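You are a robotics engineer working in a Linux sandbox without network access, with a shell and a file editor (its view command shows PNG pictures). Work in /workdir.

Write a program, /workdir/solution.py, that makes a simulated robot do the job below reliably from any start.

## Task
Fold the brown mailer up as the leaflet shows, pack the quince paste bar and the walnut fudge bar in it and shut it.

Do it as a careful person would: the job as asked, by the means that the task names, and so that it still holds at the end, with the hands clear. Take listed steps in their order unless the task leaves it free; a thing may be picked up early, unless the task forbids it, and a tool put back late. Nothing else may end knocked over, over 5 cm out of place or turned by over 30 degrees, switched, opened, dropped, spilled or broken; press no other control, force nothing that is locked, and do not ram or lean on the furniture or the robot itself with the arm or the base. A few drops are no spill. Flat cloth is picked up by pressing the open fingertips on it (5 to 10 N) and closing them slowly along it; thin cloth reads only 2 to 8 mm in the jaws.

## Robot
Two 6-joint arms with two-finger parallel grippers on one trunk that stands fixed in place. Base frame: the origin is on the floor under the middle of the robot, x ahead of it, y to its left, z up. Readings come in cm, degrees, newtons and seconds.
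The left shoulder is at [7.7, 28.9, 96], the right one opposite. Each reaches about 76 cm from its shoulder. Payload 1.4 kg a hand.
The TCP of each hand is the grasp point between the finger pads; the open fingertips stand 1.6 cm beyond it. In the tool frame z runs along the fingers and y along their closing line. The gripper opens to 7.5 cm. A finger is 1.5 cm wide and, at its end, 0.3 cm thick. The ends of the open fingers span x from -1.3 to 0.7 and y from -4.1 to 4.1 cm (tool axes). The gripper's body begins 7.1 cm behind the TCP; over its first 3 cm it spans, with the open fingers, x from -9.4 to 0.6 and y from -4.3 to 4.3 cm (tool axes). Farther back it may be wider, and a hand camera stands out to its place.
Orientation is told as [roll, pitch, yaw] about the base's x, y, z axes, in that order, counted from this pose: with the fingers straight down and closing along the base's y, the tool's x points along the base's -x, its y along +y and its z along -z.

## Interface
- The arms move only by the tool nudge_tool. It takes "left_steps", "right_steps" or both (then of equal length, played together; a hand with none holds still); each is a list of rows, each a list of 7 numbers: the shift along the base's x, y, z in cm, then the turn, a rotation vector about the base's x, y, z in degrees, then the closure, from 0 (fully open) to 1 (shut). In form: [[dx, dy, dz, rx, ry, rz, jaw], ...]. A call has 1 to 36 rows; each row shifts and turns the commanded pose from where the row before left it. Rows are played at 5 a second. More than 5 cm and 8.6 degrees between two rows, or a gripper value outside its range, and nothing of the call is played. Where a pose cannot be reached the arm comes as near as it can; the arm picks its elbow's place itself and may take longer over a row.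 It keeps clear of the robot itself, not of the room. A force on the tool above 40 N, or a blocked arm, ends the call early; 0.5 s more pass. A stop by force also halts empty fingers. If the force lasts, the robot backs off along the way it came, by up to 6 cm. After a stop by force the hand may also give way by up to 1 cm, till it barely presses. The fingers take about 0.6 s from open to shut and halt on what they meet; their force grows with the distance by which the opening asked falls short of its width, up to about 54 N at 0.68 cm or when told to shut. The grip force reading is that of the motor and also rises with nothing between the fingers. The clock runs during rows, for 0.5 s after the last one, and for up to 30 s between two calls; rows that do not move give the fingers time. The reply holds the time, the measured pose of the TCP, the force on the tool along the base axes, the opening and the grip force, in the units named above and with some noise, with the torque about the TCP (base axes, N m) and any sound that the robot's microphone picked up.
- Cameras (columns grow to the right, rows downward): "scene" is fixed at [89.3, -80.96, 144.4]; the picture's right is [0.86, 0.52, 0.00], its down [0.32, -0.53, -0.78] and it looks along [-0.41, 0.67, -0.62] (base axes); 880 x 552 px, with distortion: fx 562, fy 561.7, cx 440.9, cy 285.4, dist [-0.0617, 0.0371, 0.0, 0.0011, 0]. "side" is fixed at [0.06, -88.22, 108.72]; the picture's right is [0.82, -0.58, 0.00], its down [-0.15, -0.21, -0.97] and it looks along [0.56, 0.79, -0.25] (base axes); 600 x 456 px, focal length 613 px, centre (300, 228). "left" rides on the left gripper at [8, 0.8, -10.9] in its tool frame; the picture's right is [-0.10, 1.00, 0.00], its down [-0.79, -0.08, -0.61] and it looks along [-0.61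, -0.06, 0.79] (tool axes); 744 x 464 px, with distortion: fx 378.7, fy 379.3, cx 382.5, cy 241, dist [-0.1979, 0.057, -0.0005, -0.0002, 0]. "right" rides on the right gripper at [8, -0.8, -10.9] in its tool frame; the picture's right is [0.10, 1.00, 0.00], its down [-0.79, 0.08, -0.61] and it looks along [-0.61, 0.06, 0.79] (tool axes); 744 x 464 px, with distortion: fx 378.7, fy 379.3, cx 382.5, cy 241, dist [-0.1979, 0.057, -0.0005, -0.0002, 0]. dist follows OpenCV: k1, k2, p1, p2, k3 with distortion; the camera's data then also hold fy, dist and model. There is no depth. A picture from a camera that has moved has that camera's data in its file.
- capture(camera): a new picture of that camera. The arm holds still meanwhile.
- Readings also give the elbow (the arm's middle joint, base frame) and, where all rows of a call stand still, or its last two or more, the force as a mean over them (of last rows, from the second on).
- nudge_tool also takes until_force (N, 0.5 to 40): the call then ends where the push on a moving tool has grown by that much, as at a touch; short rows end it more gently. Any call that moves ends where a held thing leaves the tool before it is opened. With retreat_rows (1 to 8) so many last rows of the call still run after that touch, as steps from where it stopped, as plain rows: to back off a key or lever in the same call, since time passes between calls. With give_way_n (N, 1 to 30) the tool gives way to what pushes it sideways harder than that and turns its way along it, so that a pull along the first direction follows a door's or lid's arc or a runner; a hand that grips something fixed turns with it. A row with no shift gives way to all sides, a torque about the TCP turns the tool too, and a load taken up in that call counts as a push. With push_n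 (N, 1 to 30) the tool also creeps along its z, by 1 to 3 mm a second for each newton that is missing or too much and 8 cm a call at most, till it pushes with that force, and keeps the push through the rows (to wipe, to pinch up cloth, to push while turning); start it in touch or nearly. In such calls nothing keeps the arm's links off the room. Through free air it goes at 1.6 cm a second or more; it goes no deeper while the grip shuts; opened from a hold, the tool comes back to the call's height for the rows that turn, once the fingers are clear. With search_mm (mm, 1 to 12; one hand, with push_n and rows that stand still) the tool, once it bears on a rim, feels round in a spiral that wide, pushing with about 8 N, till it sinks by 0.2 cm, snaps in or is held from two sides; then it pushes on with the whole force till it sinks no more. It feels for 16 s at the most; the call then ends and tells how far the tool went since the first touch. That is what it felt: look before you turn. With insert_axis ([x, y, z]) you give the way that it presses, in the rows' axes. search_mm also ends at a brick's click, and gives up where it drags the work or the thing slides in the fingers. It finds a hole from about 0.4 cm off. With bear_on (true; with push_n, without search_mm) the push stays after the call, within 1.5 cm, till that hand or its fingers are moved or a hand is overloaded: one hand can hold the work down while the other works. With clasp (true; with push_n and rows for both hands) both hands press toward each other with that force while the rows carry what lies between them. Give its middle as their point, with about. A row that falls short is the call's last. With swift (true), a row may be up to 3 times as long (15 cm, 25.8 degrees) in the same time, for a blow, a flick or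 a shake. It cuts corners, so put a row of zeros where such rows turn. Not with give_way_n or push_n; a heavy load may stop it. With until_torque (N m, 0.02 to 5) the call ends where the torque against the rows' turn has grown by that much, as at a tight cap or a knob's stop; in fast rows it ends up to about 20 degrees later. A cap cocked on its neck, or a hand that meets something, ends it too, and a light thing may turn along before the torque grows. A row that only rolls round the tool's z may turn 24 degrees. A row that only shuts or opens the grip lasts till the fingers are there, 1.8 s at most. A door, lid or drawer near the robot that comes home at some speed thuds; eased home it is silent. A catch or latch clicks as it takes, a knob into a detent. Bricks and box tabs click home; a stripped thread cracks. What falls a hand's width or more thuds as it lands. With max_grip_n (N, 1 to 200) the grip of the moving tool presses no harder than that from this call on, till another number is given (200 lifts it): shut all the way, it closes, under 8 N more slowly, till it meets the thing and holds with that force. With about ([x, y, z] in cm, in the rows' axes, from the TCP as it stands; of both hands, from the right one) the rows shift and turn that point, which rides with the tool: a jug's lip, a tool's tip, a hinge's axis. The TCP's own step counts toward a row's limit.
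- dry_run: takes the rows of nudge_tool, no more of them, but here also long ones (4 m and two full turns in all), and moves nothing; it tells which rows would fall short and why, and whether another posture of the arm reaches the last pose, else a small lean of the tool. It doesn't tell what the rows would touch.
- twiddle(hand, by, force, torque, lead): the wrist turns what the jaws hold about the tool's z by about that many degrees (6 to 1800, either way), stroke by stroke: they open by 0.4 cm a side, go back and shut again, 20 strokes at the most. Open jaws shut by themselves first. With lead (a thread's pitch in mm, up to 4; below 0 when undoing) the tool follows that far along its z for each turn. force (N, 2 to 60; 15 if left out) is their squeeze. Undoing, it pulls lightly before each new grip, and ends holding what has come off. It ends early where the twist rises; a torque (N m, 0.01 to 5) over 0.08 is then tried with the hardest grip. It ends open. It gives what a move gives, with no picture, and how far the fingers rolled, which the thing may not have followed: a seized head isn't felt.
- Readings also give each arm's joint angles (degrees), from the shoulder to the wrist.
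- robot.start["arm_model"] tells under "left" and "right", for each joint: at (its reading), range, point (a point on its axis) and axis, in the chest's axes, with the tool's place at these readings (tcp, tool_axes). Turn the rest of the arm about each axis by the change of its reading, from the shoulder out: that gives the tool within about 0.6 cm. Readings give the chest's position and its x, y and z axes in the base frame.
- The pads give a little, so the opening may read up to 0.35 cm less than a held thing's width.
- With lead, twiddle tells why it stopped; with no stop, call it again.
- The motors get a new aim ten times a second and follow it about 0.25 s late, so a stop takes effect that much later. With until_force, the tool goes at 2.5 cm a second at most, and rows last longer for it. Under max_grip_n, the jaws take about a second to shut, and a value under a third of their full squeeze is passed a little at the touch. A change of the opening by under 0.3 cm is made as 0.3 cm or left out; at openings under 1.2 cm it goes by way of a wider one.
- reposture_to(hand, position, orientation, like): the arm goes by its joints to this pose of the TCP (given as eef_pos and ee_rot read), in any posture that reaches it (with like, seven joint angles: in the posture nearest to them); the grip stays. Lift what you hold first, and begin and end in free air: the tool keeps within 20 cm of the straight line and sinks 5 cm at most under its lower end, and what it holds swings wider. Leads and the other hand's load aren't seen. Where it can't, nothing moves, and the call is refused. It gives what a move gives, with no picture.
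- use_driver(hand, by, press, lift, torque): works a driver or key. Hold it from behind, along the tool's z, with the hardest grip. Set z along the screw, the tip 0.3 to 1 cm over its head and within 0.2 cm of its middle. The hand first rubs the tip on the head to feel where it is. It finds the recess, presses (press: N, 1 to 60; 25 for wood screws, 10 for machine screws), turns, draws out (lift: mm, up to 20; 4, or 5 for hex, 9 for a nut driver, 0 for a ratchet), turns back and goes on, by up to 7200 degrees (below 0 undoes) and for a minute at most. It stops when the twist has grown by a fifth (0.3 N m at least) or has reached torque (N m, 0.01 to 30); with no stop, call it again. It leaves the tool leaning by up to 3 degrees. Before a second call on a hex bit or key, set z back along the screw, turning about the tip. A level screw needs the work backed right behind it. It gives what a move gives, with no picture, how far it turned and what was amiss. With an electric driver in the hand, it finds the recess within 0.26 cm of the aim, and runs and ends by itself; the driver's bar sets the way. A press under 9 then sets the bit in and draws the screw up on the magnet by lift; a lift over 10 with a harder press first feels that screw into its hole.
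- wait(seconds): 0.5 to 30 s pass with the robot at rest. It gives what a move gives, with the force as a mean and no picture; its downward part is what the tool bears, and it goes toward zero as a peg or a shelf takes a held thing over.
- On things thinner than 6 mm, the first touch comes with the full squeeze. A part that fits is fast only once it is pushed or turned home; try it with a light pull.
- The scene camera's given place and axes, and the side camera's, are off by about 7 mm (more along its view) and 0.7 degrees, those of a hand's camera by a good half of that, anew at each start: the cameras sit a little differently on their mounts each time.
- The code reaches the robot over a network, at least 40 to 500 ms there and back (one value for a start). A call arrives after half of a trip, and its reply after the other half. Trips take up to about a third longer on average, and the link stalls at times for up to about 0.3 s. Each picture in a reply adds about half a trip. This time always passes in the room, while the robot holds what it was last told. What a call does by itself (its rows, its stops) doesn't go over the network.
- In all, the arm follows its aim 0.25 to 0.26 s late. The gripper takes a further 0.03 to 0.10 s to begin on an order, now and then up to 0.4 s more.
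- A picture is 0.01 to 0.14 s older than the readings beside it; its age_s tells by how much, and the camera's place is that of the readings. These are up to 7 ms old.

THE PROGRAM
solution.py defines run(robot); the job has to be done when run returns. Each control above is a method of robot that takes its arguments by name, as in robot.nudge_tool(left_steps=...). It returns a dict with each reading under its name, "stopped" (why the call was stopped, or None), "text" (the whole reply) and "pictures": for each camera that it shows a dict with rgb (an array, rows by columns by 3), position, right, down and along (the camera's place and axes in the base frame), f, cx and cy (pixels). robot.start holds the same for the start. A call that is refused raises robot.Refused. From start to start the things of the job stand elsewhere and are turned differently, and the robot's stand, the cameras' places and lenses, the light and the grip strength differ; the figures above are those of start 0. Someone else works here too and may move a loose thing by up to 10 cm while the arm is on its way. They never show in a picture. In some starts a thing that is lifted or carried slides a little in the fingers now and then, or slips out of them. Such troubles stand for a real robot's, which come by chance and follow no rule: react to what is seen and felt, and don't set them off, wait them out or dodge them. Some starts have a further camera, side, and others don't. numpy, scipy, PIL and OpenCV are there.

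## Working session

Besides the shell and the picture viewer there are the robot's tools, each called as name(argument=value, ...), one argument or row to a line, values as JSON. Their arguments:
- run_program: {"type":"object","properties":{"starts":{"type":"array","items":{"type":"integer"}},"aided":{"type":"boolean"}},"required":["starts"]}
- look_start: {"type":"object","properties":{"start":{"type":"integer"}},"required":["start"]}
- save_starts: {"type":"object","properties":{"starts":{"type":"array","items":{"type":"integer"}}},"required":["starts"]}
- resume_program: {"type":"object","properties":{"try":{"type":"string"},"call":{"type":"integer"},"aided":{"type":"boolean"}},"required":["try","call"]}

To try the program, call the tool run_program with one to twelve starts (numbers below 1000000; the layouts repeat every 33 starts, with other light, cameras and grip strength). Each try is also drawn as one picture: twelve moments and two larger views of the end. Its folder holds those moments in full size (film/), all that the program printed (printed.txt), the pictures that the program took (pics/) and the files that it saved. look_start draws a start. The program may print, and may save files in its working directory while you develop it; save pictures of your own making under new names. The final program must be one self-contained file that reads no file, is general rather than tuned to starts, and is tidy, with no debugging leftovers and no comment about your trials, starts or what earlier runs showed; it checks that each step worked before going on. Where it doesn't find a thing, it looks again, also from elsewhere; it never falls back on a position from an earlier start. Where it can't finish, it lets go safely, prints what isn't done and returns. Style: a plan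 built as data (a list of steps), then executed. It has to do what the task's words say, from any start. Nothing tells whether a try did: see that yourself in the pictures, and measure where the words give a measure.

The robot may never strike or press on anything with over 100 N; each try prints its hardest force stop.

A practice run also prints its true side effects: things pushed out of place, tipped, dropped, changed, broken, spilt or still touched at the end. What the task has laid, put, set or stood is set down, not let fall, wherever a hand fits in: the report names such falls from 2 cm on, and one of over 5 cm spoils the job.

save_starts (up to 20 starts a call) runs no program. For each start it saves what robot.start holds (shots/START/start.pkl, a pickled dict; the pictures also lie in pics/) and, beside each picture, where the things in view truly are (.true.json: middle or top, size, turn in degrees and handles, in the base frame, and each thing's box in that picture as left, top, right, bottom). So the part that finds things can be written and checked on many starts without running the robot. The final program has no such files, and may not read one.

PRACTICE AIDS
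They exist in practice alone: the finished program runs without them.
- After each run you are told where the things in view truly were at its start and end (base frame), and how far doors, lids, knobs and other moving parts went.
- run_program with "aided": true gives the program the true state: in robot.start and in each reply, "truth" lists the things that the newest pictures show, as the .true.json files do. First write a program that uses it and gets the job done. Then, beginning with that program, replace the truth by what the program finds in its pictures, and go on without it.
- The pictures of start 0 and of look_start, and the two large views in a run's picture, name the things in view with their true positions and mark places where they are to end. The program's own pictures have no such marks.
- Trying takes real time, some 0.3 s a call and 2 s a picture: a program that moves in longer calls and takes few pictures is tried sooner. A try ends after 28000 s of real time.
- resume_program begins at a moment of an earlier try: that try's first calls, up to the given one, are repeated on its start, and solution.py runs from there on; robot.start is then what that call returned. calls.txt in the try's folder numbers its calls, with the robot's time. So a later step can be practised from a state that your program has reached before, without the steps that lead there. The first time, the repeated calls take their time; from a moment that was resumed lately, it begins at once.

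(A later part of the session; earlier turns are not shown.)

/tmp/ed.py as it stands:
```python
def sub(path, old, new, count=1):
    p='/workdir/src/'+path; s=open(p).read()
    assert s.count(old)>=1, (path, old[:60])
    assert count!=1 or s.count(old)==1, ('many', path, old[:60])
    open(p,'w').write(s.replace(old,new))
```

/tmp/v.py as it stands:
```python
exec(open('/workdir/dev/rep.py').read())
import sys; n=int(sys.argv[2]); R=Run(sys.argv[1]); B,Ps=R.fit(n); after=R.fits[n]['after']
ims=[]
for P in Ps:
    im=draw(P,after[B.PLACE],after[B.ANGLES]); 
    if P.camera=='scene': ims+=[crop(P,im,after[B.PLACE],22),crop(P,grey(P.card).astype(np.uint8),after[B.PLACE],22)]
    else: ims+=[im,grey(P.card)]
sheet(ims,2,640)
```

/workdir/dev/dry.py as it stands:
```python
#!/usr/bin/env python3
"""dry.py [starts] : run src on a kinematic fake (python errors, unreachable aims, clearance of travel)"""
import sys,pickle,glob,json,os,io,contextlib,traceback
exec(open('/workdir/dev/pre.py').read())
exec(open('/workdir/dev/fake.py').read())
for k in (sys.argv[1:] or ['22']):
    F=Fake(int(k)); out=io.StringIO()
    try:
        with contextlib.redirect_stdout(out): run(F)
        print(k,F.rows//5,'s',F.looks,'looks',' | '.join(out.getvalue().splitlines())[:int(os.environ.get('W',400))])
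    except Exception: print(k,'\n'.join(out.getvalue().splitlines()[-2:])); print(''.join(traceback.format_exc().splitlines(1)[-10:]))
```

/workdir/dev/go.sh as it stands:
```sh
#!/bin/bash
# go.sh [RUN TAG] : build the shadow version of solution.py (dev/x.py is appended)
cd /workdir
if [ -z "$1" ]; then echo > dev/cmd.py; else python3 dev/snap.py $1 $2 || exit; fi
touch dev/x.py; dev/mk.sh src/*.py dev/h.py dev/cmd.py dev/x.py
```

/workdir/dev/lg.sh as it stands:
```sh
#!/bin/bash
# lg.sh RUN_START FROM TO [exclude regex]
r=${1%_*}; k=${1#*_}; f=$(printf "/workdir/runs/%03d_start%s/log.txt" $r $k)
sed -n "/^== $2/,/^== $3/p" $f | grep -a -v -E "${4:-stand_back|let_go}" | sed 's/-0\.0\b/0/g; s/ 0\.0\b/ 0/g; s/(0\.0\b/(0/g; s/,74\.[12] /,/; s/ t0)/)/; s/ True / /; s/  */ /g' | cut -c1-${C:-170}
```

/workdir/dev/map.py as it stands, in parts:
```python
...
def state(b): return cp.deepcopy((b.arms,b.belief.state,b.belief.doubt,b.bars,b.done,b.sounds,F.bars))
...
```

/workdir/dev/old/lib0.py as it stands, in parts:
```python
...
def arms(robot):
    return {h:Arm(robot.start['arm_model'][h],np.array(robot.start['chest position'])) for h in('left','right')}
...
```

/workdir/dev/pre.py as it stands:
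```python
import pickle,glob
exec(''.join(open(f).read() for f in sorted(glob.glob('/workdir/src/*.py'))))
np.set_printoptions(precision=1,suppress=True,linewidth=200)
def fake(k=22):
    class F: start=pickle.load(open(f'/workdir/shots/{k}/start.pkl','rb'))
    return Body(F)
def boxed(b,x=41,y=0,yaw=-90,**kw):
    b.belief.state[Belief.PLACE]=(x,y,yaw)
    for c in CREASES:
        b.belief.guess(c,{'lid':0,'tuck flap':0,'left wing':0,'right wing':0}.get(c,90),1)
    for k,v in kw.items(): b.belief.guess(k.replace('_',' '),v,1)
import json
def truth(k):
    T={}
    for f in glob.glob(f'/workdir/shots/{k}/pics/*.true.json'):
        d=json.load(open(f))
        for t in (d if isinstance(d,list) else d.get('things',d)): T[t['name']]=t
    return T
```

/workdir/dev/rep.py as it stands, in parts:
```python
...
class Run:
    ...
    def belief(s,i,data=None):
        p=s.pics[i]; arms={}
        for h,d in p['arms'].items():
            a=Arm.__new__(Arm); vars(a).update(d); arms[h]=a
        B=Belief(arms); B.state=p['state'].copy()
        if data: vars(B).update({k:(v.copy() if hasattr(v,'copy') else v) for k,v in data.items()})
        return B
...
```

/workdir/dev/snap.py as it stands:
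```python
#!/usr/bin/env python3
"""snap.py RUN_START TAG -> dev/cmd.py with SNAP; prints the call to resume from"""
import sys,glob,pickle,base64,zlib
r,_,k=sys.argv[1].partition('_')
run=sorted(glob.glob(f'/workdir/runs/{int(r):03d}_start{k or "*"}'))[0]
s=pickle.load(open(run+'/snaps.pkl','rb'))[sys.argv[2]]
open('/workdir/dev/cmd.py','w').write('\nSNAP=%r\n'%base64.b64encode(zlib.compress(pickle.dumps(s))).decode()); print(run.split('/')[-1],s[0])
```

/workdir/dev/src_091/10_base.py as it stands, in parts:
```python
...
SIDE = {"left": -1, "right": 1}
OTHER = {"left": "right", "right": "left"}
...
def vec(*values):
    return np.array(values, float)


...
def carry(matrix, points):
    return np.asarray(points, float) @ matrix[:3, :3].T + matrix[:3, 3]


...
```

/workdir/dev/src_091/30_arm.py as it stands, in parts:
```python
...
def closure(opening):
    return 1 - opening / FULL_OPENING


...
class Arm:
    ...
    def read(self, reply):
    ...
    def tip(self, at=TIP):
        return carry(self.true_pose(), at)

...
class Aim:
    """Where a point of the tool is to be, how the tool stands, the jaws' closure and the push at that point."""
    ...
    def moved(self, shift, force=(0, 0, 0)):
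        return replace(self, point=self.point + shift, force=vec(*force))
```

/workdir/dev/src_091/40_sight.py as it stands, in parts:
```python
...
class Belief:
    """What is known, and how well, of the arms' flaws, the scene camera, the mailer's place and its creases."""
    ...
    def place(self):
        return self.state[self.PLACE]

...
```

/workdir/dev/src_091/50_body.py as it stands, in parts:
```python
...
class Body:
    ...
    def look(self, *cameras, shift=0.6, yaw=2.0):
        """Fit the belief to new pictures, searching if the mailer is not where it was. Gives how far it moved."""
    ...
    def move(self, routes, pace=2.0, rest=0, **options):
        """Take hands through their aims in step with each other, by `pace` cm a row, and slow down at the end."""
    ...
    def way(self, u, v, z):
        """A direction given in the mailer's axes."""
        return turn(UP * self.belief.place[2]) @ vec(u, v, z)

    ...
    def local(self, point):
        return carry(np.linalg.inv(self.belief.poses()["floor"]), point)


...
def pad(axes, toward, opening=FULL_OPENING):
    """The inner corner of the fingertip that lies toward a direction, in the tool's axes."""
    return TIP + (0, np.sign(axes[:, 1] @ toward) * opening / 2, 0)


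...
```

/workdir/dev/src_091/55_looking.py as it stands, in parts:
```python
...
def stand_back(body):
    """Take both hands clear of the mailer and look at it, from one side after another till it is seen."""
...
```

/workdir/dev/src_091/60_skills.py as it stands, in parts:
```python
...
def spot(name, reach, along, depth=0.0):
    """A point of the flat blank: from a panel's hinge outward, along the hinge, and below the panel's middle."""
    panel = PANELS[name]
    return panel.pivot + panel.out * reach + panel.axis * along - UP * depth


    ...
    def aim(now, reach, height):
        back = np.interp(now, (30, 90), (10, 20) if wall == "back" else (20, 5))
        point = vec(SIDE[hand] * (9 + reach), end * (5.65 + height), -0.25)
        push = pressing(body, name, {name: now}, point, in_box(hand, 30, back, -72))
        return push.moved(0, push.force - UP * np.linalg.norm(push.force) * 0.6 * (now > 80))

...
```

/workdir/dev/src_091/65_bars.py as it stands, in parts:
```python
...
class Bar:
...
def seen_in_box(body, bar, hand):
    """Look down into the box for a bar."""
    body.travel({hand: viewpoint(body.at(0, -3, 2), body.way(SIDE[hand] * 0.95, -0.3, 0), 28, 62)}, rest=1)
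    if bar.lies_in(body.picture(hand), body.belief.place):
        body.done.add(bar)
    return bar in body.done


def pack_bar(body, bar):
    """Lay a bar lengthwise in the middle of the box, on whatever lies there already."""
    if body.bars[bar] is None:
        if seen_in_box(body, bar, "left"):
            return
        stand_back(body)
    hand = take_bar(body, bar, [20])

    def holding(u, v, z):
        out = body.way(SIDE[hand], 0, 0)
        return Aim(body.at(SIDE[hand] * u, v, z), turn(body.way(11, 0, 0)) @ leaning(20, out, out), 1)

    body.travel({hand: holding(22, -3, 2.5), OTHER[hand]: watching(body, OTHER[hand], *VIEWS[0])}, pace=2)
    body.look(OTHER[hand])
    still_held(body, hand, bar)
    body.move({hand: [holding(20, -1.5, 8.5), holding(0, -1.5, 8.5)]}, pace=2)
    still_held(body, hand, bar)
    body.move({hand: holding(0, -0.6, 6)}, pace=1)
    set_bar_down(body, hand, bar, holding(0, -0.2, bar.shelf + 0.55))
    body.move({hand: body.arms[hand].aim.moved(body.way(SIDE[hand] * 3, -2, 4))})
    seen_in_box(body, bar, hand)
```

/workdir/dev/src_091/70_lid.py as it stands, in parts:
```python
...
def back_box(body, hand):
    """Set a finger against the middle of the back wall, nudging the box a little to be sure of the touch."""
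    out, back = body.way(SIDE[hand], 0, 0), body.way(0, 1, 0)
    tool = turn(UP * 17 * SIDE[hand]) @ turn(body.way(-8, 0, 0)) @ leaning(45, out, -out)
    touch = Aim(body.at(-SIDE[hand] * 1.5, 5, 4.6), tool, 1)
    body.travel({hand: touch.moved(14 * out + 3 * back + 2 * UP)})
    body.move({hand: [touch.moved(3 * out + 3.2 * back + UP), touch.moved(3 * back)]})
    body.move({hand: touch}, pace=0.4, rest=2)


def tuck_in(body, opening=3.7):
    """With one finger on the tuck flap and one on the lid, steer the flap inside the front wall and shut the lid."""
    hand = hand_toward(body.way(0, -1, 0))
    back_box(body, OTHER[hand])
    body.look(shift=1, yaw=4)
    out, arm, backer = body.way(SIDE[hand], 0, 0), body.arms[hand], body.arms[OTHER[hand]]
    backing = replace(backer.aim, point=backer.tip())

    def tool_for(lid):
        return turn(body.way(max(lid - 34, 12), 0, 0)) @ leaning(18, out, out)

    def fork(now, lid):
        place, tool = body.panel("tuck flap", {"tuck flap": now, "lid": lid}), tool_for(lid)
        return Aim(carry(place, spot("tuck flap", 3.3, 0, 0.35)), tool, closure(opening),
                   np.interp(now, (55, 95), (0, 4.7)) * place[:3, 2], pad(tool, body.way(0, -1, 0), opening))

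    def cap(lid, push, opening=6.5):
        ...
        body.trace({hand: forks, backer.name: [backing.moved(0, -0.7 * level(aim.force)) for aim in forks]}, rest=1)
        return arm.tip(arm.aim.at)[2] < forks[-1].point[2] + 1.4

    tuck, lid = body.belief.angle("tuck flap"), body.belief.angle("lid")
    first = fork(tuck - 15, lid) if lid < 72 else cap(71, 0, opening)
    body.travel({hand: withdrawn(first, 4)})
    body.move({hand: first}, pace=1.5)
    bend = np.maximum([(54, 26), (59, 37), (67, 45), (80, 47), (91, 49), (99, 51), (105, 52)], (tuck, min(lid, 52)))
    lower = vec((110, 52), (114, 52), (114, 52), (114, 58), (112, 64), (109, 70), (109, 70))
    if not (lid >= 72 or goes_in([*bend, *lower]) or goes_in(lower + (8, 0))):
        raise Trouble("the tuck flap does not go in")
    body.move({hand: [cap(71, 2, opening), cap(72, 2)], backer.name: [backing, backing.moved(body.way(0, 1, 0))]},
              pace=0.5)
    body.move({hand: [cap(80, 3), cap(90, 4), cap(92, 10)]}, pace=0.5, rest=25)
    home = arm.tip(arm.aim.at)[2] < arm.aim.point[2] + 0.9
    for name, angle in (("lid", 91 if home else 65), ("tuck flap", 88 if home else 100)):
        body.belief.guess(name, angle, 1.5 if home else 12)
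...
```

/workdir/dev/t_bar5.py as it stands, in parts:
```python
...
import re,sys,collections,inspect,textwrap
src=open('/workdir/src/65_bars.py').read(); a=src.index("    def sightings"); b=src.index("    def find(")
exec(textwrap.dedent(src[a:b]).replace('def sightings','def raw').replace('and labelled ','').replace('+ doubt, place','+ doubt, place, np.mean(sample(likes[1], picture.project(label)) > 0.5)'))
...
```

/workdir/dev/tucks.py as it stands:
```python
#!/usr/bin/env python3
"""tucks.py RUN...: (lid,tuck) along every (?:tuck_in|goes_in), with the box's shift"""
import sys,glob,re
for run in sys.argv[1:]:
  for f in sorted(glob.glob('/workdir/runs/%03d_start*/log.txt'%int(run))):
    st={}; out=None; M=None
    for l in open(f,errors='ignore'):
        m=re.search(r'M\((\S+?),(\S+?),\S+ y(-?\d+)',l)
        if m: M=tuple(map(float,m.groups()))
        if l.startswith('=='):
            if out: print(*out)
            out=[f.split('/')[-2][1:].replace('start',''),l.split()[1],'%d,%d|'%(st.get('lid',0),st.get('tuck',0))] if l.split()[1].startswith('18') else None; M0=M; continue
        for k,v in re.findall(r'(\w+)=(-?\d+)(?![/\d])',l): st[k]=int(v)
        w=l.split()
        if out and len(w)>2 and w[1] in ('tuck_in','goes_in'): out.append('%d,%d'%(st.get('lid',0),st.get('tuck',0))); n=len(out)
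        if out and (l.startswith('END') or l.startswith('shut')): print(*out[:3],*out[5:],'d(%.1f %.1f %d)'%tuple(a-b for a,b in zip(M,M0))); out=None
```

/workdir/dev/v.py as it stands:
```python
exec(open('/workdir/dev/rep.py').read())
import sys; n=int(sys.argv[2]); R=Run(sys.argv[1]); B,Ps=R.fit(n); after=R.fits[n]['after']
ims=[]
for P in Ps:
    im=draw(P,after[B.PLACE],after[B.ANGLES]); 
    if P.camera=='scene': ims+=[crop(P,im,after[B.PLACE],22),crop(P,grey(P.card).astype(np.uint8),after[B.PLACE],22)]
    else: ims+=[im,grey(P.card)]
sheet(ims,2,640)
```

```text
truly, at the start (base frame, cm): brown mailer middle [41.2, 0.1, 74.1], turned 112.0 degrees; quince paste bar middle [46.5, 38.3, 74.9], turned 5.0 degrees; brown mailer inside top [40.8, -0.1, 74.3], turned 112.0 degrees; walnut fudge bar middle [31.2, -32.3, 74.8], turned -98.0 degrees; brown mailer right inner wall middle [34.0, 17.8, 74.1], turned to 0.0 degrees (shut 90.0, open 0.0); brown mailer right wall top middle [35.2, 14.7, 74.1], turned to 0.0 degrees (shut 90.0, open 0.0); brown mailer right outer wall middle [36.5, 11.5, 74.1], turned to -0.0 degrees (shut 90.0, open 0.0); brown mailer right front ear middle [44.8, 13.9, 74.1], turned to -0.0 degrees (shut 90.0, open 0.0); brown mailer right back ear middle [28.9, 7.5, 74.1], turned to 0.0 degrees (shut 90.0, open 0.0); brown mailer lid middle [25.2, -6.5, 74.1], turned to -0.0 degrees (shut 90.0, open 0.0); brown mailer left lid wing middle [29.1, -16.2, 74.1], turned to 0.0 degrees (shut 90.0, open 0.0); brown mailer tuck flap middle [17.7, -9.5, 74.1], turned to -0.0 degrees (shut 90.0, open 0.0); brown mailer back wall middle [33.1, -3.2, 74.1], turned to -0.0 degrees (shut 90.0, open 0.0); brown mailer left back ear middle [37.6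, -13.8, 74.1], turned to 0.0 degrees (shut 90.0, open 0.0); brown mailer right lid wing middle [21.2, 3.2, 74.1], turned to 0.0 degrees (shut 90.0, open 0.0); brown mailer front wall middle [49.2, 3.3, 74.1], turned to 0.0 degrees (shut 90.0, open 0.0)
truly, at the end (base frame, cm): brown mailer middle [38.0, 0.1, 74.1], turned -92.0 degrees; quince paste bar middle [38.6, 0.3, 75.2], turned -92.0 degrees; brown mailer inside top [38.4, 0.1, 74.3], turned -92.0 degrees; walnut fudge bar middle [37.6, 0.0, 77.0], turned -91.0 degrees; brown mailer left wall top middle [38.2, 9.1, 80.2], turned to 93.0 degrees (shut 90.0, open 0.0); brown mailer right wall top middle [37.7, -9.0, 80.2], turned to 92.8 degrees (shut 90.0, open 0.0); brown mailer left front ear middle [35.0, 9.2, 77.1], turned to 89.5 degrees (shut 90.0, open 0.0); brown mailer right front ear middle [34.5, -8.9, 77.1], turned to 89.5 degrees (shut 90.0, open 0.0); brown mailer left outer wall middle [38.2, 9.4, 77.2], turned to 89.6 degrees (shut 90.0, open 0.0); brown mailer right outer wall middle [37.7, -9.3, 77.2], turned to 89.6 degrees (shut 90.0, open 0.0); brown mailer left lid wing middle [38.2, 8.3, 77.8], turned to 89.0 degrees (shut 90.0, open 0.0); brown mailer right lid wing middle [37.8, -8.2, 77.8], turned to 89.0 degrees (shut 90.0, open 0.0); brown mailer left inner wall middle [38.2, 8.7, 77.2], turned to 86.4 degrees (shut 90.0, open 0.0); brown mailer right inner wall middle [37.7, -8.6, 77.2], turned to 86.5 degrees (shut 90.0, open 0.0); brown mailer right back ear middle [40.8, -9.0, 77.0], turned to 89.5 degrees (shut 90.0, open 0.0); brown mailer left back ear middle [41.3, 9.0, 77.0], turned to 89.5 degrees (shut 90.0, open 0.0)
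truly, parts that move: brown mailer right inner wall turns from 90 (shut) to 0 (open) degrees: 0 at the start, 0 to 111 on the way, 86.5 at the end; brown mailer right wall top turns from 90 (shut) to 0 (open) degrees: 0 at the start, -1.4 to 97.9 on the way, 92.8 at the end; brown mailer right outer wall turns from 90 (shut) to 0 (open) degrees: -0 at the start, -0 to 90.5 on the way, 89.6 at the end; brown mailer right front ear turns from 90 (shut) to 0 (open) degrees: -0 at the start, -17.9 to 156.7 on the way, 89.5 at the end; brown mailer right back ear turns from 90 (shut) to 0 (open) degrees: 0 at the start, -32.4 to 147.1 on the way, 89.5 at the end; brown mailer lid turns from 90 (shut) to 0 (open) degrees: -0 at the start, -19.8 to 91.2 on the way, 91.2 at the end; brown mailer left lid wing turns from 90 (shut) to 0 (open) degrees: 0 at the start, 0 to 149.5 on the way, 89 at the end; brown mailer tuck flap turns from 90 (shut) to 0 (open) degrees: -0 at the start, -0 to 127.6 on the way, 88.3 at the end
The mailer is folded, packed and shut.
END 18.1 call 539 t1080 cpu33 pics 117 M(38.0,0.1,74.1 y-92 t0) err(0.2 0.1 0.6) Ltop=90/93 Lin=90/86 Rtop=90/93
tries 3.2 3.3 7.2
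```

```bash
cd /workdir
C=190 dev/lg.sh 91_164 12.1 14.1 | head -60; C=190 dev/lg.sh 91_165 12.1 13.1 | head -40
```

```text
== 12.1 pack the quince paste bar call 356 t726 M(41.8,0.3,y-90) err(0.3 -0.4 -0.8) Ltop=90/93 Lin=90/86 Rtop=90/93 Rin=90/86
 bar quince [68, 69, 70] [ 42.9 41.3 178.9] err [ 0.7 -0.4 -1.1]
 357 take_bar l(-41.7 -5.5 8.7) 
 bar quince [71] [ 42.9 41.8 179. ] err [ 0.7 0.1 -1. ]
 359 take_bar l(-42.2 0.3 4.0) 
 bar quince [72] [43.1 41.5 0. ] err [ 0.9 -0.2 0. ]
 361 take_bar l(-42.0 -0.1 0.3) 
 quince paste bar [42.2 42.1 75. ] y179 t0
 362 take_bar l(-42.0 0 0.3)w4.49 g7 
 quince paste bar [41.6 42. 75. ] y179 t0
 363 take_bar l(-41.9 -0.1 1.9)w4.42 g5 
 quince paste bar [38.9 23. 75.3] y90 t8
 364 pack_bar l(-22.3 -3.5 2.2)e(-0.3 -0.5 -0.3)w4.49 g8 r(22.5 -10.2 25.9) 
 look#24 366 sr 359/368 err(0.3 -0.4 -0.9) Ltop=90/93 Lin=90/86 Rtop=90/93 Rin=90/86 | 
 quince paste bar [40.4 1.6 80.7] y90 t7
 367 pack_bar l(-0.8 -2.0 7.8)e(-0.8 -0.5 -0.7)w4.49 g8 M(42.8,-14.6,y-82)
 quince paste bar [41.3 1.2 78.2] y90 t8
 368 pack_bar l(-0.6 -0.9 5.3)e(-0.6 -0.3 -0.7)w4.49 g8 M(42.9,-15.0,y-82)
 quince paste bar [41.7 1.2 74.9] y89 t0
 369 set_bar_down l(-0.5 -0.5 1.7)e(-0.5 -0.3 1.1)F(-1 -3 7)w4.59 g6 
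 370 set_bar_down l(-0.4 -0.3 1.4)e(-0.4 -0.1 0.5) 
 371 set_bar_down l(-0.4 -0.2 9.5)e(-0.4 0 -0.4) 
 372 pack_bar l(-3.3 -2.3 13.5) 
 373 seen_in_box l(-3.6 -4.2 15.6) 
 look#25 378 slr False 60/694 err(-0.8 15.1 -8.9) Ltop=90/93 Lin=90/86 Rtop=90/93 Rin=90/86 | 
 look#26 378 slr 605/671 err(0.2 -0.4 -0.7) fwall=86/89 Ltop=90/93 Lin=90/86 Rtop=89/93 Rin=90/86 | 
 379 turn_by_front_wall r(0.1 -6.0 11.9) 
 380 turn_by_front_wall r(0.2 -5.9 2.8) 
 381 turn_by_front_wall r(0.3 -6.0 2.5)w0.24 g24 M(42.9,-15.1,74.4 y-82 t3)
 quince paste bar [40.9 15.9 74.9] y90 t0
 382 turn_by_front_wall r(-15.8 -6.1 2.9)e(0.6 -0.2 0.1)w0.24 g24 M(41.0,-0.1,74.7 y-90 t2)
 383 turn_by_front_wall r(-16.2 -5.8 3.1) Ltop=93 M(40.9,-0.2,y-89)
 384 turn_by_front_wall r(-16.2 -5.7 11.6) 
 look#27 388 slr 644/696 err(0.3 -0.3 -0.8) Ltop=90/93 Lin=90/86 Rtop=89/93 Rin=90/86 | 
== 13.1 pack the walnut fudge bar call 388 t786 M(40.9,-0.2,y-89) err(0.3 -0.3 -0.8) Ltop=90/93 Lin=90/86 Rtop=89/93 Rin=90/86
 bar walnut [79, 80, 81] [ 42.3 -41.4 180. ] err [-0.2 -0.3 -1. ]
 389 take_bar r(41.0 -4.8 9.1) 
 bar walnut [82] [ 42.6 -41.8 180. ] err [ 0.1 -0.7 -1. ]
 391 take_bar r(41.3 1.4 4.1) 
 bar walnut [83] [ 42.8 -41.5 180. ] err [ 0.3 -0.4 -1. ]
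 393 take_bar r(41.2 1.1 0.6) 
 394 take_bar r(41.2 1.1 0.5)w4.35 g4 
 walnut fudge bar [ 42.5 -41. 76.3] y-179 t0
 395 take_bar r(41.2 1.1 2.0)w4.35 g3 
 walnut fudge bar [ 37.8 -22.2 76.6] y-89 t10
 396 pack_bar r(22.1 -3.5 2.3)e(0.1 -0.5 -0.2)w4.35 g3 l(-22.5 -10.2 25.8) 
 look#28 398 sl 480/516 err(0.3 -0.2 -0.7) Ltop=90/93 Lin=90/86 Rtop=90/93 Rin=90/86 | 
 walnut fudge bar [39.4 -0.5 82.6] y-89 t10
 399 pack_bar r(0.4 -1.8 8.3)e(0.4 -0.3 -0.2)w4.35 g3 
 walnut fudge bar [40.6 -0.1 80.4] y-89 t11
 400 pack_bar r(0.1 -0.5 6.1)w4.35 g3 
 walnut fudge bar [40.4 -0.5 76.4] y-89 t10
 401 set_bar_down r(0.5 -0.7 2.2)e(0.5 -0.5 -0.4)w4.35 g3 
 walnut fudge bar [40.5 -0.5 75.1] y-88 t0
 402 set_bar_down r(0.4 -0.4 2.3)e(0.4 -0.2 -0.4) 
 403 set_bar_down r(0.2 -0.2 11.7) 
 404 pack_bar r(3.1 -2.3 15.6) 
 405 seen_in_box r(3.4 -3.9 15.8) 
 look#29 410 slr 626/665 err(0.3 -0.4 -0.7) Ltop=90/93 Lin=90/86 Rtop=90/93 Rin=90/86 | 
== 14.1 fold the left wing call 410 t825 M(40.8,-0.1,y-89) err(0.3 -0.4 -0.7) Ltop=90/93 Lin=90/86 Rtop=90/93 Rin=90/86
== 12.1 pack the quince paste bar call 384 t747 M(41.5,0.3,y-91) err(0.1 -0.1 1.0) Ltop=90/93 Lin=90/86 Rtop=90/93 Rin=90/86
 bar quince [77, 78, 79] [42.3 41.5 1. ] err [-0.2 -0.3 1. ]
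 385 take_bar l(-41.7 -5.1 8.8)e(-0.5 0.2 0) 
 bar quince [80] [ 42.4 42.1 180. ] err [-0.1 0.3 0. ]
 387 take_bar l(-42.2 0.9 4.1) 
 bar quince [81] [ 42.5 41.7 180. ] err [ 0. -0.1 0. ]
 389 take_bar l(-42.1 0.8 0.7) 
 quince paste bar [42.5 42.2 75. ] y0 t0
 390 take_bar l(-42.0 0.6 0.5)w4.52 g8 
 quince paste bar [41.8 42.1 75. ] y0 t0
 391 take_bar l(-41.9 0.5 1.7)e(0 -0.4 -0.4)w4.44 g7 
 quince paste bar [38.5 23.4 75.3] y-90 t9
 392 pack_bar l(-22.6 -3.5 2.1)e(-0.6 -0.5 -0.4)w4.52 g6 r(22.3 -9.9 25.7) 
 look#27 394 sr 418/416 err(0 -0.1 0.9) Ltop=90/93 Lin=90/86 Rtop=90/93 Rin=90/86 | 
 quince paste bar [40.2 1.8 81.4] y-92 t14
 395 pack_bar l(-0.9 -1.7 8.5)e(-0.9 -0.2 0)w4.52 g6 Ltop=93 M(42.7,-8.4,y-78)
 quince paste bar [41.2 1. 79.2] y-99 t41
 396 pack_bar l(-0.8 -0.7 6.4)e(-0.8 -0.1 0.4)w4.52 g7 M(43.7,-10.9,y-78)
 quince paste bar [41.7 0.9 75.2] y-91 t6
 397 set_bar_down l(-0.1 0 1.8)e(-0.1 0.2 1.2)F(0 -2 5)w4.56 g8 M(45.9,-15.4,y-73)
 398 set_bar_down l(-0.4 -0.2 1.3)e(-0.4 0 0.4) 
 399 set_bar_down l(-0.5 -0.2 9.5)e(-0.5 0 -0.3) 
 400 pack_bar l(-3.6 -2.3 13.4)e(-0.6 -0.1 -0.4) 
 401 seen_in_box l(-3.7 -4.2 15.5) 
 look#28 406 slr False 63/734 err(-4.4 15.6 -17.1) Ltop=90/93 Rtop=90/93 Rin=90/86 | 
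 look#29 406 slr 623/653 err(0.1 -0.1 0.8) Ltop=90/93 Rtop=89/93 Rin=90/86 | 
 407 turn_by_front_wall r(0.3 -5.7 11.7) 
 408 turn_by_front_wall r(0.2 -5.6 2.5) 
 409 turn_by_front_wall r(0.3 -5.7 2.3)e(0.3 0 -0.5)w0.24 g23 
 quince paste bar [39.8 15.7 74.9] y-90 t0
 410 turn_by_front_wall r(-17.4 -5.6 2.6)e(0.7 -0.2 -0.2)w0.24 g23 M(41.3,-0.3,74.4 y-91 t1)
 411 turn_by_front_wall r(-17.8 -5.0 2.7) M(41.3,-0.3,y-91)
 412 turn_by_front_wall r(-17.7 -5.1 11.5)e(0.4 0.3 -0.3) 
 look#30 416 slr 691/702 err(0.1 -0.1 0.8) Ltop=90/93 Rtop=89/93 Rin=90/86 | 
== 13.1 pack the walnut fudge bar call 416 t807 M(41.3,-0.3,y-91) err(0.1 -0.1 0.8) Ltop=90/93 Rtop=89/93 Rin=90/86
```

```bash
cd /workdir; C=190 dev/lg.sh 91_165 17.1 19 | head -70; python3 dev/tucks.py 91
```

```text
== 17.1 tip the lid forward call 500 t989 M(40.5,-0.3,y-91) err(0.2 0 0.6) Ltop=90/93 Rtop=89/93 Rin=90/86
 501 pinch_tuck r(13.7 2.1 21.3) 
 502 pinch_tuck r(0.1 5.4 18.0) 
 503 pinch_tuck r(0 5.6 18.2)w0.24 g24 
 504 crease_lid r(0.1 2.2 18.0)e(0.1 0.5 0.3)F(1 -0 5)w0.24 g24 lid=8 M(40.3,-0.3,y-90)
 505 crease_lid r(0 0.1 17.4)e(0 0.3 0.5)F(-0 0 6)w0.24 g23 lid=17 M(40.0,-0.3,y-91)
 506 crease_lid r(0 -1.4 16.8)e(0 0 0.5)F(0 1 6)w0.24 g24 lid=24 tuck=48
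 507 crease_lid r(0 -2.4 16.2)e(0 0 0.6)F(1 -2 8)w0.24 g23 lid=30 tuck=45
 509 crease_lid r(0.1 -0.3 17.1)e(0.1 0.6 0.5)w0.24 g24 lid=18 tuck=51
 510 release_tuck r(0.1 1.3 17.2) lid=12
 511 release_tuck r(19.3 -7.9 19.8) 
 look#36 515 slr 762/773 err(0.1 -0.1 0.6) Ltop=90/93 Rtop=89/93 Rin=90/86 | 
== 18.1 shut the lid call 515 t1024 M(39.9,-0.2,y-91) err(0.1 -0.1 0.6) Ltop=90/93 Rtop=89/93 Rin=90/86
 516 back_box r(12.7 8.2 6.6)F(-1 -6 1) 
 517 back_box r(-1.4 8.3 3.8)e(0.1 0.3 -0.8) 
 walnut fudge bar [38.1 -0.8 75.1] y89 t0
 518 back_box r(-1.3 4.6 3.6)e(0.2 -0.4 -1.0) M(38.1,-0.2,y-91)
 look#37 521 slr False 176/477 err(1.9 -0.1 0.6) Ltop=90/93 Rtop=89/93 Rin=90/86 | 
 look#38 521 slr False 179/472 err(-0.8 0.7 -2.8) Ltop=90/93 Rtop=89/93 Rin=90/86 | 
shut the lid: the mailer is not to be seen
 look#39 531 slr 625/696 err(0.1 -0.1 -0.1) Ltop=90/93 Rtop=89/93 Rin=90/86 Rwing=82/88 | 
== 18.2 shut the lid call 531 t1055 M(38.1,-0.2,y-91) err(0.1 -0.1 -0.1) Ltop=90/93 Rtop=89/93 Rin=90/86 Rwing=82/88
 532 back_box r(12.7 8.5 6.5)e(0.2 0.5 -0.1)F(-1 -5 1) 
 533 back_box r(-1.5 8.4 4.6)F(1 -5 1) 
 534 back_box r(-1.4 5.4 4.0)e(0.1 0.4 -0.6) M(37.9,-0.2,y-93)
 look#40 537 slr False 175/395 err(0.3 -0.1 1.9) Ltop=90/93 Rtop=89/93 Rin=90/86 Rwing=82/88 | 
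 look#41 537 slr False 174/396 err(-0.7 0.4 -1.4) Ltop=90/93 Rtop=89/93 Rin=90/86 Rwing=82/88 | 
shut the lid: the mailer is not to be seen
 look#42 547 slr 569/677 err(0 -0.1 -0.3) Ltop=90/93 Rtop=89/93 Rin=90/86 Rwing=82/88 | 
== 18.3 shut the lid call 547 t1085 M(37.6,-0.2,y-92) err(0 -0.1 -0.3) Ltop=90/93 Rtop=89/93 Rin=90/86 Rwing=82/88
 548 back_box r(12.7 8.1 6.6) 
 549 back_box r(-1.4 8.5 4.6) 
 550 back_box r(-1.4 5.4 4.2)e(0.1 0.4 -0.4) M(37.4,-0.2,y-94)
 look#43 553 slr False 189/371 err(0.2 -0.1 1.7) Ltop=90/93 Rtop=89/93 Rin=90/86 Rwing=82/88 | 
 look#44 553 slr False 190/372 err(-0.5 0.2 -0.6) Ltop=90/93 Rtop=89/93 Rin=90/86 Rwing=82/88 | 
shut the lid: the mailer is not to be seen
 look#45 563 slr 542/637 err(0 -0.2 0.6) Ltop=90/93 Rtop=89/93 Rin=90/86 Rwing=80/88 | 
Not done: shut the lid
END 18.3 call 563 t1115 cpu41 pics 132 M(37.1,-0.2,y-94) err(0 -0.2 0.6) Ltop=90/93 Rtop=89/93 Rin=90/86 Rwing=80/88
tries 3.2 7.2 18.2 18.3
91_164 18.1 12,52| 25,58 39,62 50,62 55,73 55,84 58,96 58,103 58,114 58,118 58,118 60,122 62,124 67,124 69,124 69,104 92,88 d(-1.1 -0.1 -2)
91_165 18.1 12,51| d(-1.8 0.0 0)
91_165 18.2 12,51| d(-0.2 0.0 -2)
91_165 18.3 12,51| d(-0.2 0.0 -2)
91_166 18.1 16,50| 26,54 38,60 50,63 54,73 56,86 58,93 58,100 58,106 58,113 58,115 63,115 66,115 69,113 69,113 74,102 92,88 d(-0.3 -0.2 -3)
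91_167 18.1 14,51| 26,55 38,58 48,62 52,69 55,77 55,89 58,99 58,107 58,113 58,113 62,113 67,111 74,104 74,104 77,100 92,88 d(-0.3 0.0 1)
91_169 18.1 14,52| 25,56 37,64 47,68 51,73 55,85 58,98 58,103 58,109 58,115 58,115 58,118 63,118 68,118 70,116 73,102 92,88 d(-0.3 0.2 2)
91_175 18.1 14,50| 26,56 38,61 48,64 52,73 56,82 56,92 58,104 58,107 56,113 56,117 56,124 56,126 62,126 64,126 64,104 91,88 d(-0.8 0.2 1)
91_178 18.1 14,51| 25,56 37,62 48,64 50,74 55,85 56,95 56,106 56,118 56,119 56,119 59,119 61,119 67,119 67,118 70,103 92,88 d(-0.6 0.1 1)
91_183 18.1 13,49| 26,56 36,62 48,64 51,75 56,81 56,92 58,102 58,113 56,117 58,117 58,119 61,119 66,119 68,119 68,104 92,88 d(-0.8 0.2 2)
91_184 18.1 14,50| 25,56 37,61 46,66 51,68 54,80 57,92 57,98 59,103 59,110 59,110 62,114 65,114 70,113 70,113 74,102 92,88 d(-0.3 0.0 -2)
91_185 18.1 14,51| 26,55 38,60 50,62 54,73 56,82 56,93 58,100 58,111 58,113 56,119 54,126 56,128 62,128 64,128 64,104 91,88 d(-0.9 0.2 2)
91_189 18.1 15,50| 26,54 38,60 48,63 52,74 54,85 56,96 56,106 56,111 56,115 56,118 52,126 54,126 61,126 66,123 68,104 91,88 d(-1.2 0.2 -1)
91_196 18.1 13,52| 13,52 13,52 26,56 39,62 48,66 52,72 57,86 57,97 57,104 57,114 57,118 57,118 59,121 61,123 63,128 65,128 63,105 60,107
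91_196 18.2 36,71| 39,75 39,75 48,77 51,81 51,98 54,106 56,110 56,112 58,114 58,114 61,118 64,118 69,118 71,116 73,102 92,88 d(-0.4 -0.1 -1)
```

```bash
cd /workdir
python3 dev/v.py 91_165 40; C=170 dev/lg.sh 91_196 18.1 18.2 | head -40
```

```text
== 18.1 shut the lid call 481 t1115 M(41.2,0.6,y-90) err(-0.7 -0.4 -0.5) Ltop=90/94 Lin=90/86 Rtop=90/93 Rin=90/86
 482 back_box r(12.4 8.2 6.5)F(-0 -6 1) 
 483 back_box r(-1.7 8.4 4.6) 
 484 back_box r(-1.5 5.3 4.1)e(0 0.3 -0.5) M(40.9,0.6,y-92)
 look#32 487 slr 315/345 err(-0.8 -0.3 -0.2) Ltop=90/94 Lin=90/86 Rtop=90/93 Rin=90/86 | 
 488 tuck_in l(-1.2 -0.3 23.0) 
 489 tuck_in l(-0.2 0.3 18.9) 
 490 goes_in l(0.1 -2.1 17.1)e(0.1 0.6 0.3) r(-1.8 5.9 4.0) lid=26 tuck=56
 491 goes_in l(0.1 -4.4 14.8) r(-1.6 5.6 3.6) lid=39 tuck=62
 492 goes_in l(0.1 -5.6 12.9) r(-1.5 5.5 3.9) lid=48 tuck=66
 493 goes_in l(-0.1 -5.8 12.0) r(-1.6 5.3 4.2) lid=52 tuck=72
 494 goes_in l(-0.2 -5.8 10.4)e(-0.2 -0.6 -0.5)F(0 -4 4) r(-1.6 5.3 4.4) lid=57 tuck=86
 495 goes_in l(-0.2 -5.3 10.1)F(-0 -3 5) r(-1.7 5.5 4.3) tuck=97
 496 goes_in l(-0.1 -4.8 9.9)F(-2 -5 3) r(-1.7 5.7 4.4) tuck=104
 497 goes_in l(-0.1 -4.1 10.0)F(-2 -7 2) r(-1.8 5.8 4.2)F(0 4 4) tuck=114 M(41.2,0.5,y-91)
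 498 goes_in l(-0.1 -3.9 10.0)F(-2 -4 4) r(-1.7 5.9 4.1) tuck=118
 499 goes_in l(-0.1 -4.0 9.7)F(-0 -4 3) r(-1.7 5.8 4.1)F(-3 9 1) 
 500 goes_in l(0.1 -4.1 9.0)e(0.1 0.5 0.4) r(-1.6 5.8 4.1)F(-3 7 1) lid=59 tuck=121
 501 goes_in l(0.3 -4.1 8.3)e(0.3 0.8 0.7) r(-1.6 5.7 4.1)F(-1 7 1) lid=61 tuck=123
 502 goes_in l(0.6 -4.2 7.5)e(0.6 0.9 1.0) r(-1.5 5.4 4.0)F(0 7 1) lid=63 tuck=128 M(40.8,0.3,y-92)
 503 goes_in l(0.7 -4.5 7.2)e(0.7 0.7 0.7) r(-1.5 5.1 4.0) lid=65 M(40.5,0.3,y-92)
 504 tuck_in l(0.5 -1.7 9.9)e(0.5 0.5 0.9) r(-2.0 6.6 4.3)F(1 -6 1) lid=63 tuck=105
 505 tuck_in l(0.6 -1.9 9.8)e(0.6 0.8 3.6)F(-4 -8 28) fwall=91 lid=60 tuck=107
 506 ease_off l(0.3 -1.8 17.6) r(2.8 9.2 9.9) lid=36 tuck=71
 look#33 510 slr 825/820 err(-0.9 -0.3 -0.2) Ltop=90/94 Lin=90/86 Rtop=90/93 Rin=90/86 | 
== 18.2 shut the lid call 510 t1185 M(40.3,0.4,y-92) err(-0.9 -0.3 -0.2) Ltop=90/94 Lin=90/86 Rtop=90/93 Rin=90/86
```

View /workdir/view/s.jpg

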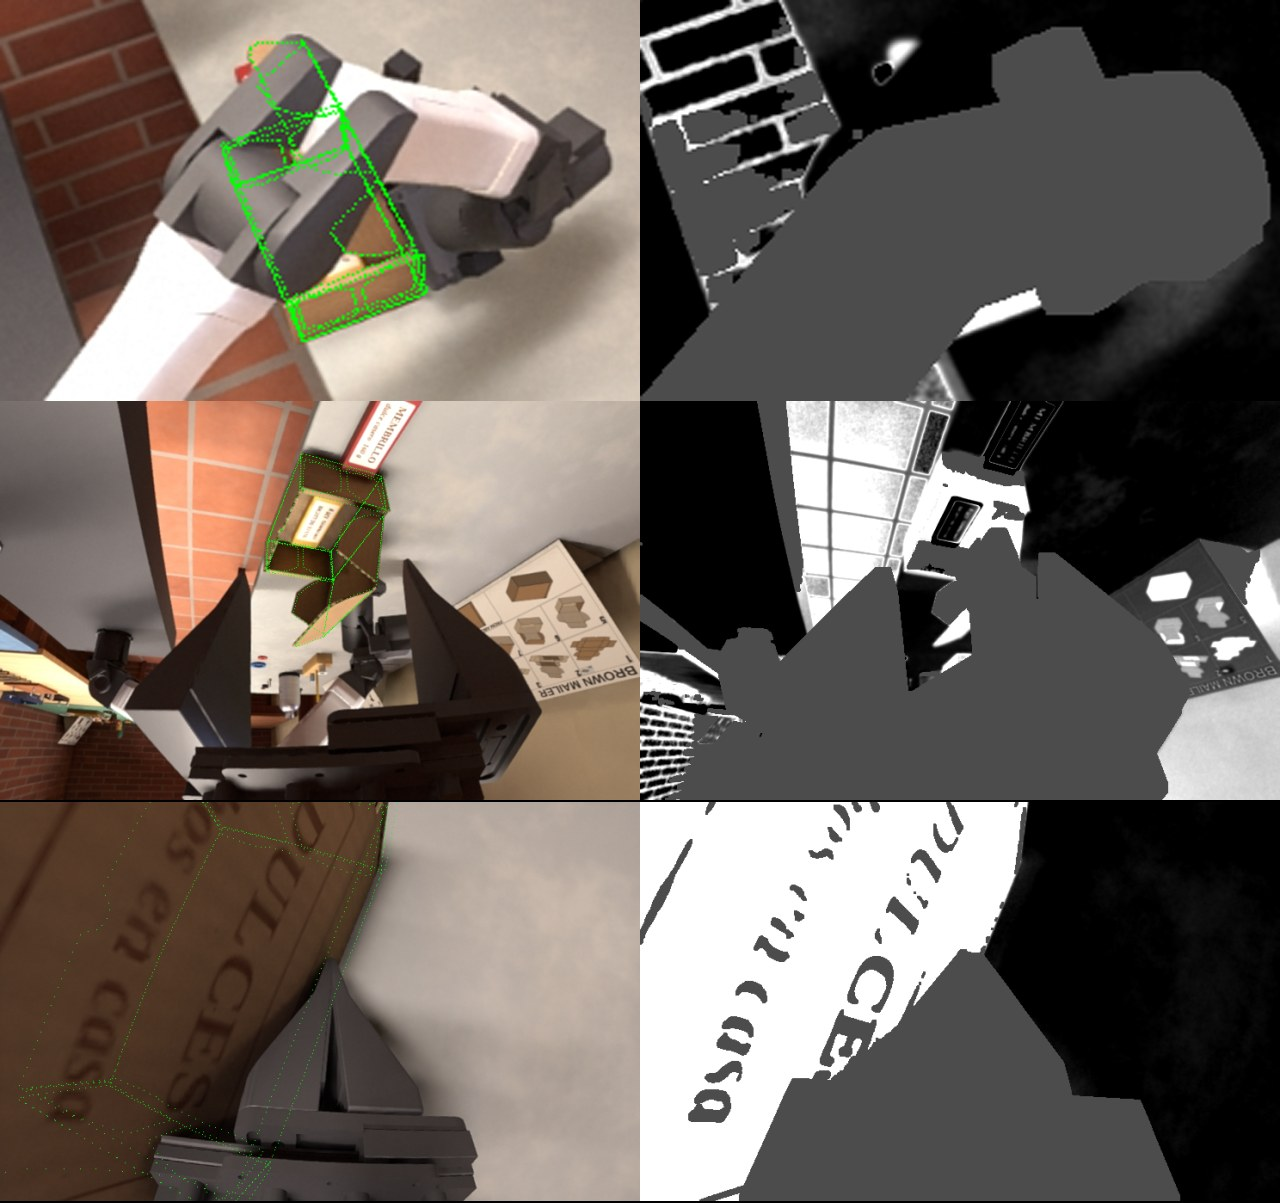

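```bash
cd /workdir; cat > /tmp/e.py <<'E'
exec(open('/tmp/ed.py').read())
sub('65_bars.py','''    """Lay a bar lengthwise in the middle of the box, on whatever lies there already."""
''','''    """Lay a bar lengthwise in the middle of the box, on whatever lies there already.

    It passes high enough over the side wall to clear it even if it has slid down in the fingers.
    """
''')
sub('65_bars.py','holding(22, -3, 2.5), OTHER','holding(22, -3, 2), OTHER')
sub('65_bars.py','[holding(20, -1.5, 8.5), holding(0, -1.5, 8.5)]','[holding(20, -1.5, 10.5), holding(0, -1.5, 10.5)]')
sub('65_bars.py','''    body.move({hand: holding(0, -0.6, 6)}, pace=1)
''','''    body.move({hand: holding(0, -0.6, 6)}, pace=1.5)
''')
sub('65_bars.py','''    body.move({hand: body.arms[hand].aim.moved(body.way(SIDE[hand] * 3, -2, 4))})
    seen_in_box(body, bar, hand)''','''    body.move({hand: body.arms[hand].aim.moved(body.way(SIDE[hand] * 3, -2, 4))})
    stand_back(body)
    seen_in_box(body, bar, hand)''')
sub('65_bars.py','''    """Look down into the box for a bar."""''','''    """Look down into the box, whose place has just been seen, for a bar."""''')
sub('70_lid.py','''    body.move({hand: touch}, pace=0.4, rest=2)
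''','''    body.move({hand: touch}, pace=0.4, rest=2)
    body.belief.state[Belief.PLACE] += back * min(0, body.local(body.arms[hand].tip())[1] - 5.8)
    with suppress(Trouble):     # the arm hides much of the box now
        body.look(shift=1, yaw=4)
''')
sub('70_lid.py','''    back_box(body, OTHER[hand])
    body.look(shift=1, yaw=4)
''','''    back_box(body, OTHER[hand])
''')
sub('70_lid.py','''        return Aim(carry(place, spot("tuck flap", 3.3, 0, 0.35)), tool, closure(opening),
                   np.interp(now, (55, 95), (0, 4.7)) * place[:3, 2], pad(tool, body.way(0, -1, 0), opening))
''','''        push = np.interp(now, (55, 95), (0, 4.7)) * np.interp(lid, (58, 70), (1, 0.4))
        return Aim(carry(place, spot("tuck flap", 3.3, 0, 0.35)), tool, closure(opening), push * place[:3, 2],
                   pad(tool, body.way(0, -1, 0), opening))
''')
sub('70_lid.py','''    lower = vec((110, 52), (114, 52), (114, 52), (114, 58), (112, 64), (109, 70), (109, 70))''',
'''    lower = vec((109, 52), (113, 52), (113, 52), (113, 58), (111, 64), (108, 70), (108, 71))''')
E
python3 /tmp/e.py; for k in 185 175 184 183; do C=150 dev/lg.sh 91_$k 3.1 3.2 | tail -9; done
```

```text
 43 slide_blank l(-11.7 12.9 7.7) r(15.9 -7.9 6.9) 
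 look#9 46 slr 570/573 err(-0.4 0.6 0.7) | 
 47 slide_blank l(-12.0 12.8 1.2) r(15.8 -7.8 0.7) 
 48 slide_blank l(-9.0 11.0 0.6)e(1.2 -1.0 0.3) r(14.7 -7.1 0.3)e(0.3 -0.9 0.1)F(3 -6 4) M(43.6,-11.9,y-79)
 49 slide_blank l(-9.2 11.0 0.5)e(0.9 -1.1 0.2)F(-4 1 5) r(14.7 -6.6 0.3)e(0.3 -0.4 0.1)F(3 -5 4) M(43.7,-11.8,y-77)
 50 slide_blank l(-10.8 9.3 0.5)e(1.8 -0.4 0.2) r(12.5 -0.5 0.8)e(-2.5 3.2 0.6) M(43.2,-11.9,y-71)
lay the blank crosswise: the right hand has strayed from its way
 look#10 60 slr 802/888 err(-0.5 0.6 0.8) | 
== 3.2 lay the blank crosswise call 60 t84 M(43.2,-11.9,y-71) err(-0.5 0.6 0.8) 
 68 slide_blank l(-10.1 23.6 7.4) r(16.0 -7.8 7.0) 
 look#10 71 slr 452/466 err(-0.4 -0.2 -0.6) | 
 72 slide_blank l(-10.2 23.6 1.2) r(15.9 -7.6 0.8) 
 73 slide_blank l(-9.2 22.5 0.5)e(-0.6 0.1 0.1)F(-3 4 2) r(14.3 -6.2 0.2)F(3 -4 3) M(40.3,0.8,y-76)
 74 slide_blank l(-9.2 22.6 0.5)e(-0.6 0.1 0.1)F(-1 6 3) r(14.5 -6.0 0.2) 
 75 slide_blank l(-9.4 18.7 0.5)e(2.5 -0.6 0.1)F(2 5 3) r(15.6 0.4 1.0)e(-1.3 3.8 0.8) M(37.9,-1.9,y-71)
lay the blank crosswise: the right hand has strayed from its way
 look#11 85 slr 750/903 err(-0.4 -0.1 -0.6) | 
== 3.2 lay the blank crosswise call 85 t136 M(37.0,-2.9,y-71) err(-0.4 -0.1 -0.6) 
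 56 slide_blank l(-10.1 23.6 7.7) r(15.9 -7.8 7.1) 
 look#10 59 slr 521/527 err(0.5 -0.1 0.1) | 
 60 slide_blank l(-10.2 23.7 1.3) r(15.9 -7.7 1.1) 
 61 slide_blank l(-8.2 21.6 0.6)e(0.3 -0.9 0.2)F(-3 2 4) r(14.7 -7.1 0.4)e(0.1 -0.9 0.1)F(4 -4 5) M(47.0,-9.4,y-60)
 62 slide_blank l(-8.1 21.6 0.6)e(0.4 -0.8 0.3)F(2 5 5) r(14.7 -7.1 0.3)e(0.1 -0.9 0)F(3 -6 4) 
 63 slide_blank l(-10.5 19.7 0.7)e(2.2 -0.2 0.3)F(3 4 2) r(12.3 -0.4 0.8)e(-2.6 3.9 0.5) M(46.7,-10.2,y-54)
lay the blank crosswise: the right hand has strayed from its way
 look#11 73 slr 900/964 err(0.5 -0.2 -0.1) | 
== 3.2 lay the blank crosswise call 73 t119 M(46.6,-10.2,y-54) err(0.5 -0.2 -0.1) 
 54 slide_blank l(-16.3 -7.5 7.4) r(10.0 24.0 7.1) 
 look#9 57 slr 372/380 err(0.4 0.2 -0.2) | 
 58 slide_blank l(-16.3 -7.8 1.1) r(10.1 23.7 0.7) 
 59 slide_blank l(-15.3 -7.4 0.3)e(-0.7 -1.2 0.1)F(-5 -3 6) r(7.9 21.7 0.2)e(-0.6 -0.7 0.1)F(6 1 5) M(39.4,14.0,y-139)
 60 slide_blank l(-15.4 -6.7 0.3)e(-0.8 -0.5 0.1)F(-3 -7 4) r(8.4 21.8 0.2)e(-0.1 -0.6 0.1)F(3 3 4) M(39.7,13.9,y-141)
 61 slide_blank l(-12.1 -0.9 0.6)e(2.4 3.1 0.5) r(9.9 21.7 0.2)e(-1.8 0.1 0.1) M(39.7,13.4,y-144)
lay the blank crosswise: the left hand has strayed from its way
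 look#10 71 slr 908/906 err(0.3 0.3 0.2) | 
== 3.2 lay the blank crosswise call 71 t105 M(39.4,14.8,y-144) err(0.3 0.3 0.2) 
```

```bash
cd /workdir; python3 dev/dry.py 0 13 31 > /tmp/d1.txt & python3 dev/dry.py 20 24 32; wait; cat /tmp/d1.txt; awk 'length>120' src/*.py; dev/go.sh; rm -rf dev/src_092; cp -r src dev/src_092
```

```text
20 662 s 115 looks The mailer is folded, packed and shut.
24 683 s 123 looks The mailer is folded, packed and shut.
32 661 s 111 looks The mailer is folded, packed and shut.
0 647 s 109 looks The mailer is folded, packed and shut.
13 675 s 117 looks The mailer is folded, packed and shut.
31 675 s 114 looks clear the quince paste bar out of the way: the quince paste bar had to be drawn nearer first | The mailer is folded, packed and shut.
```

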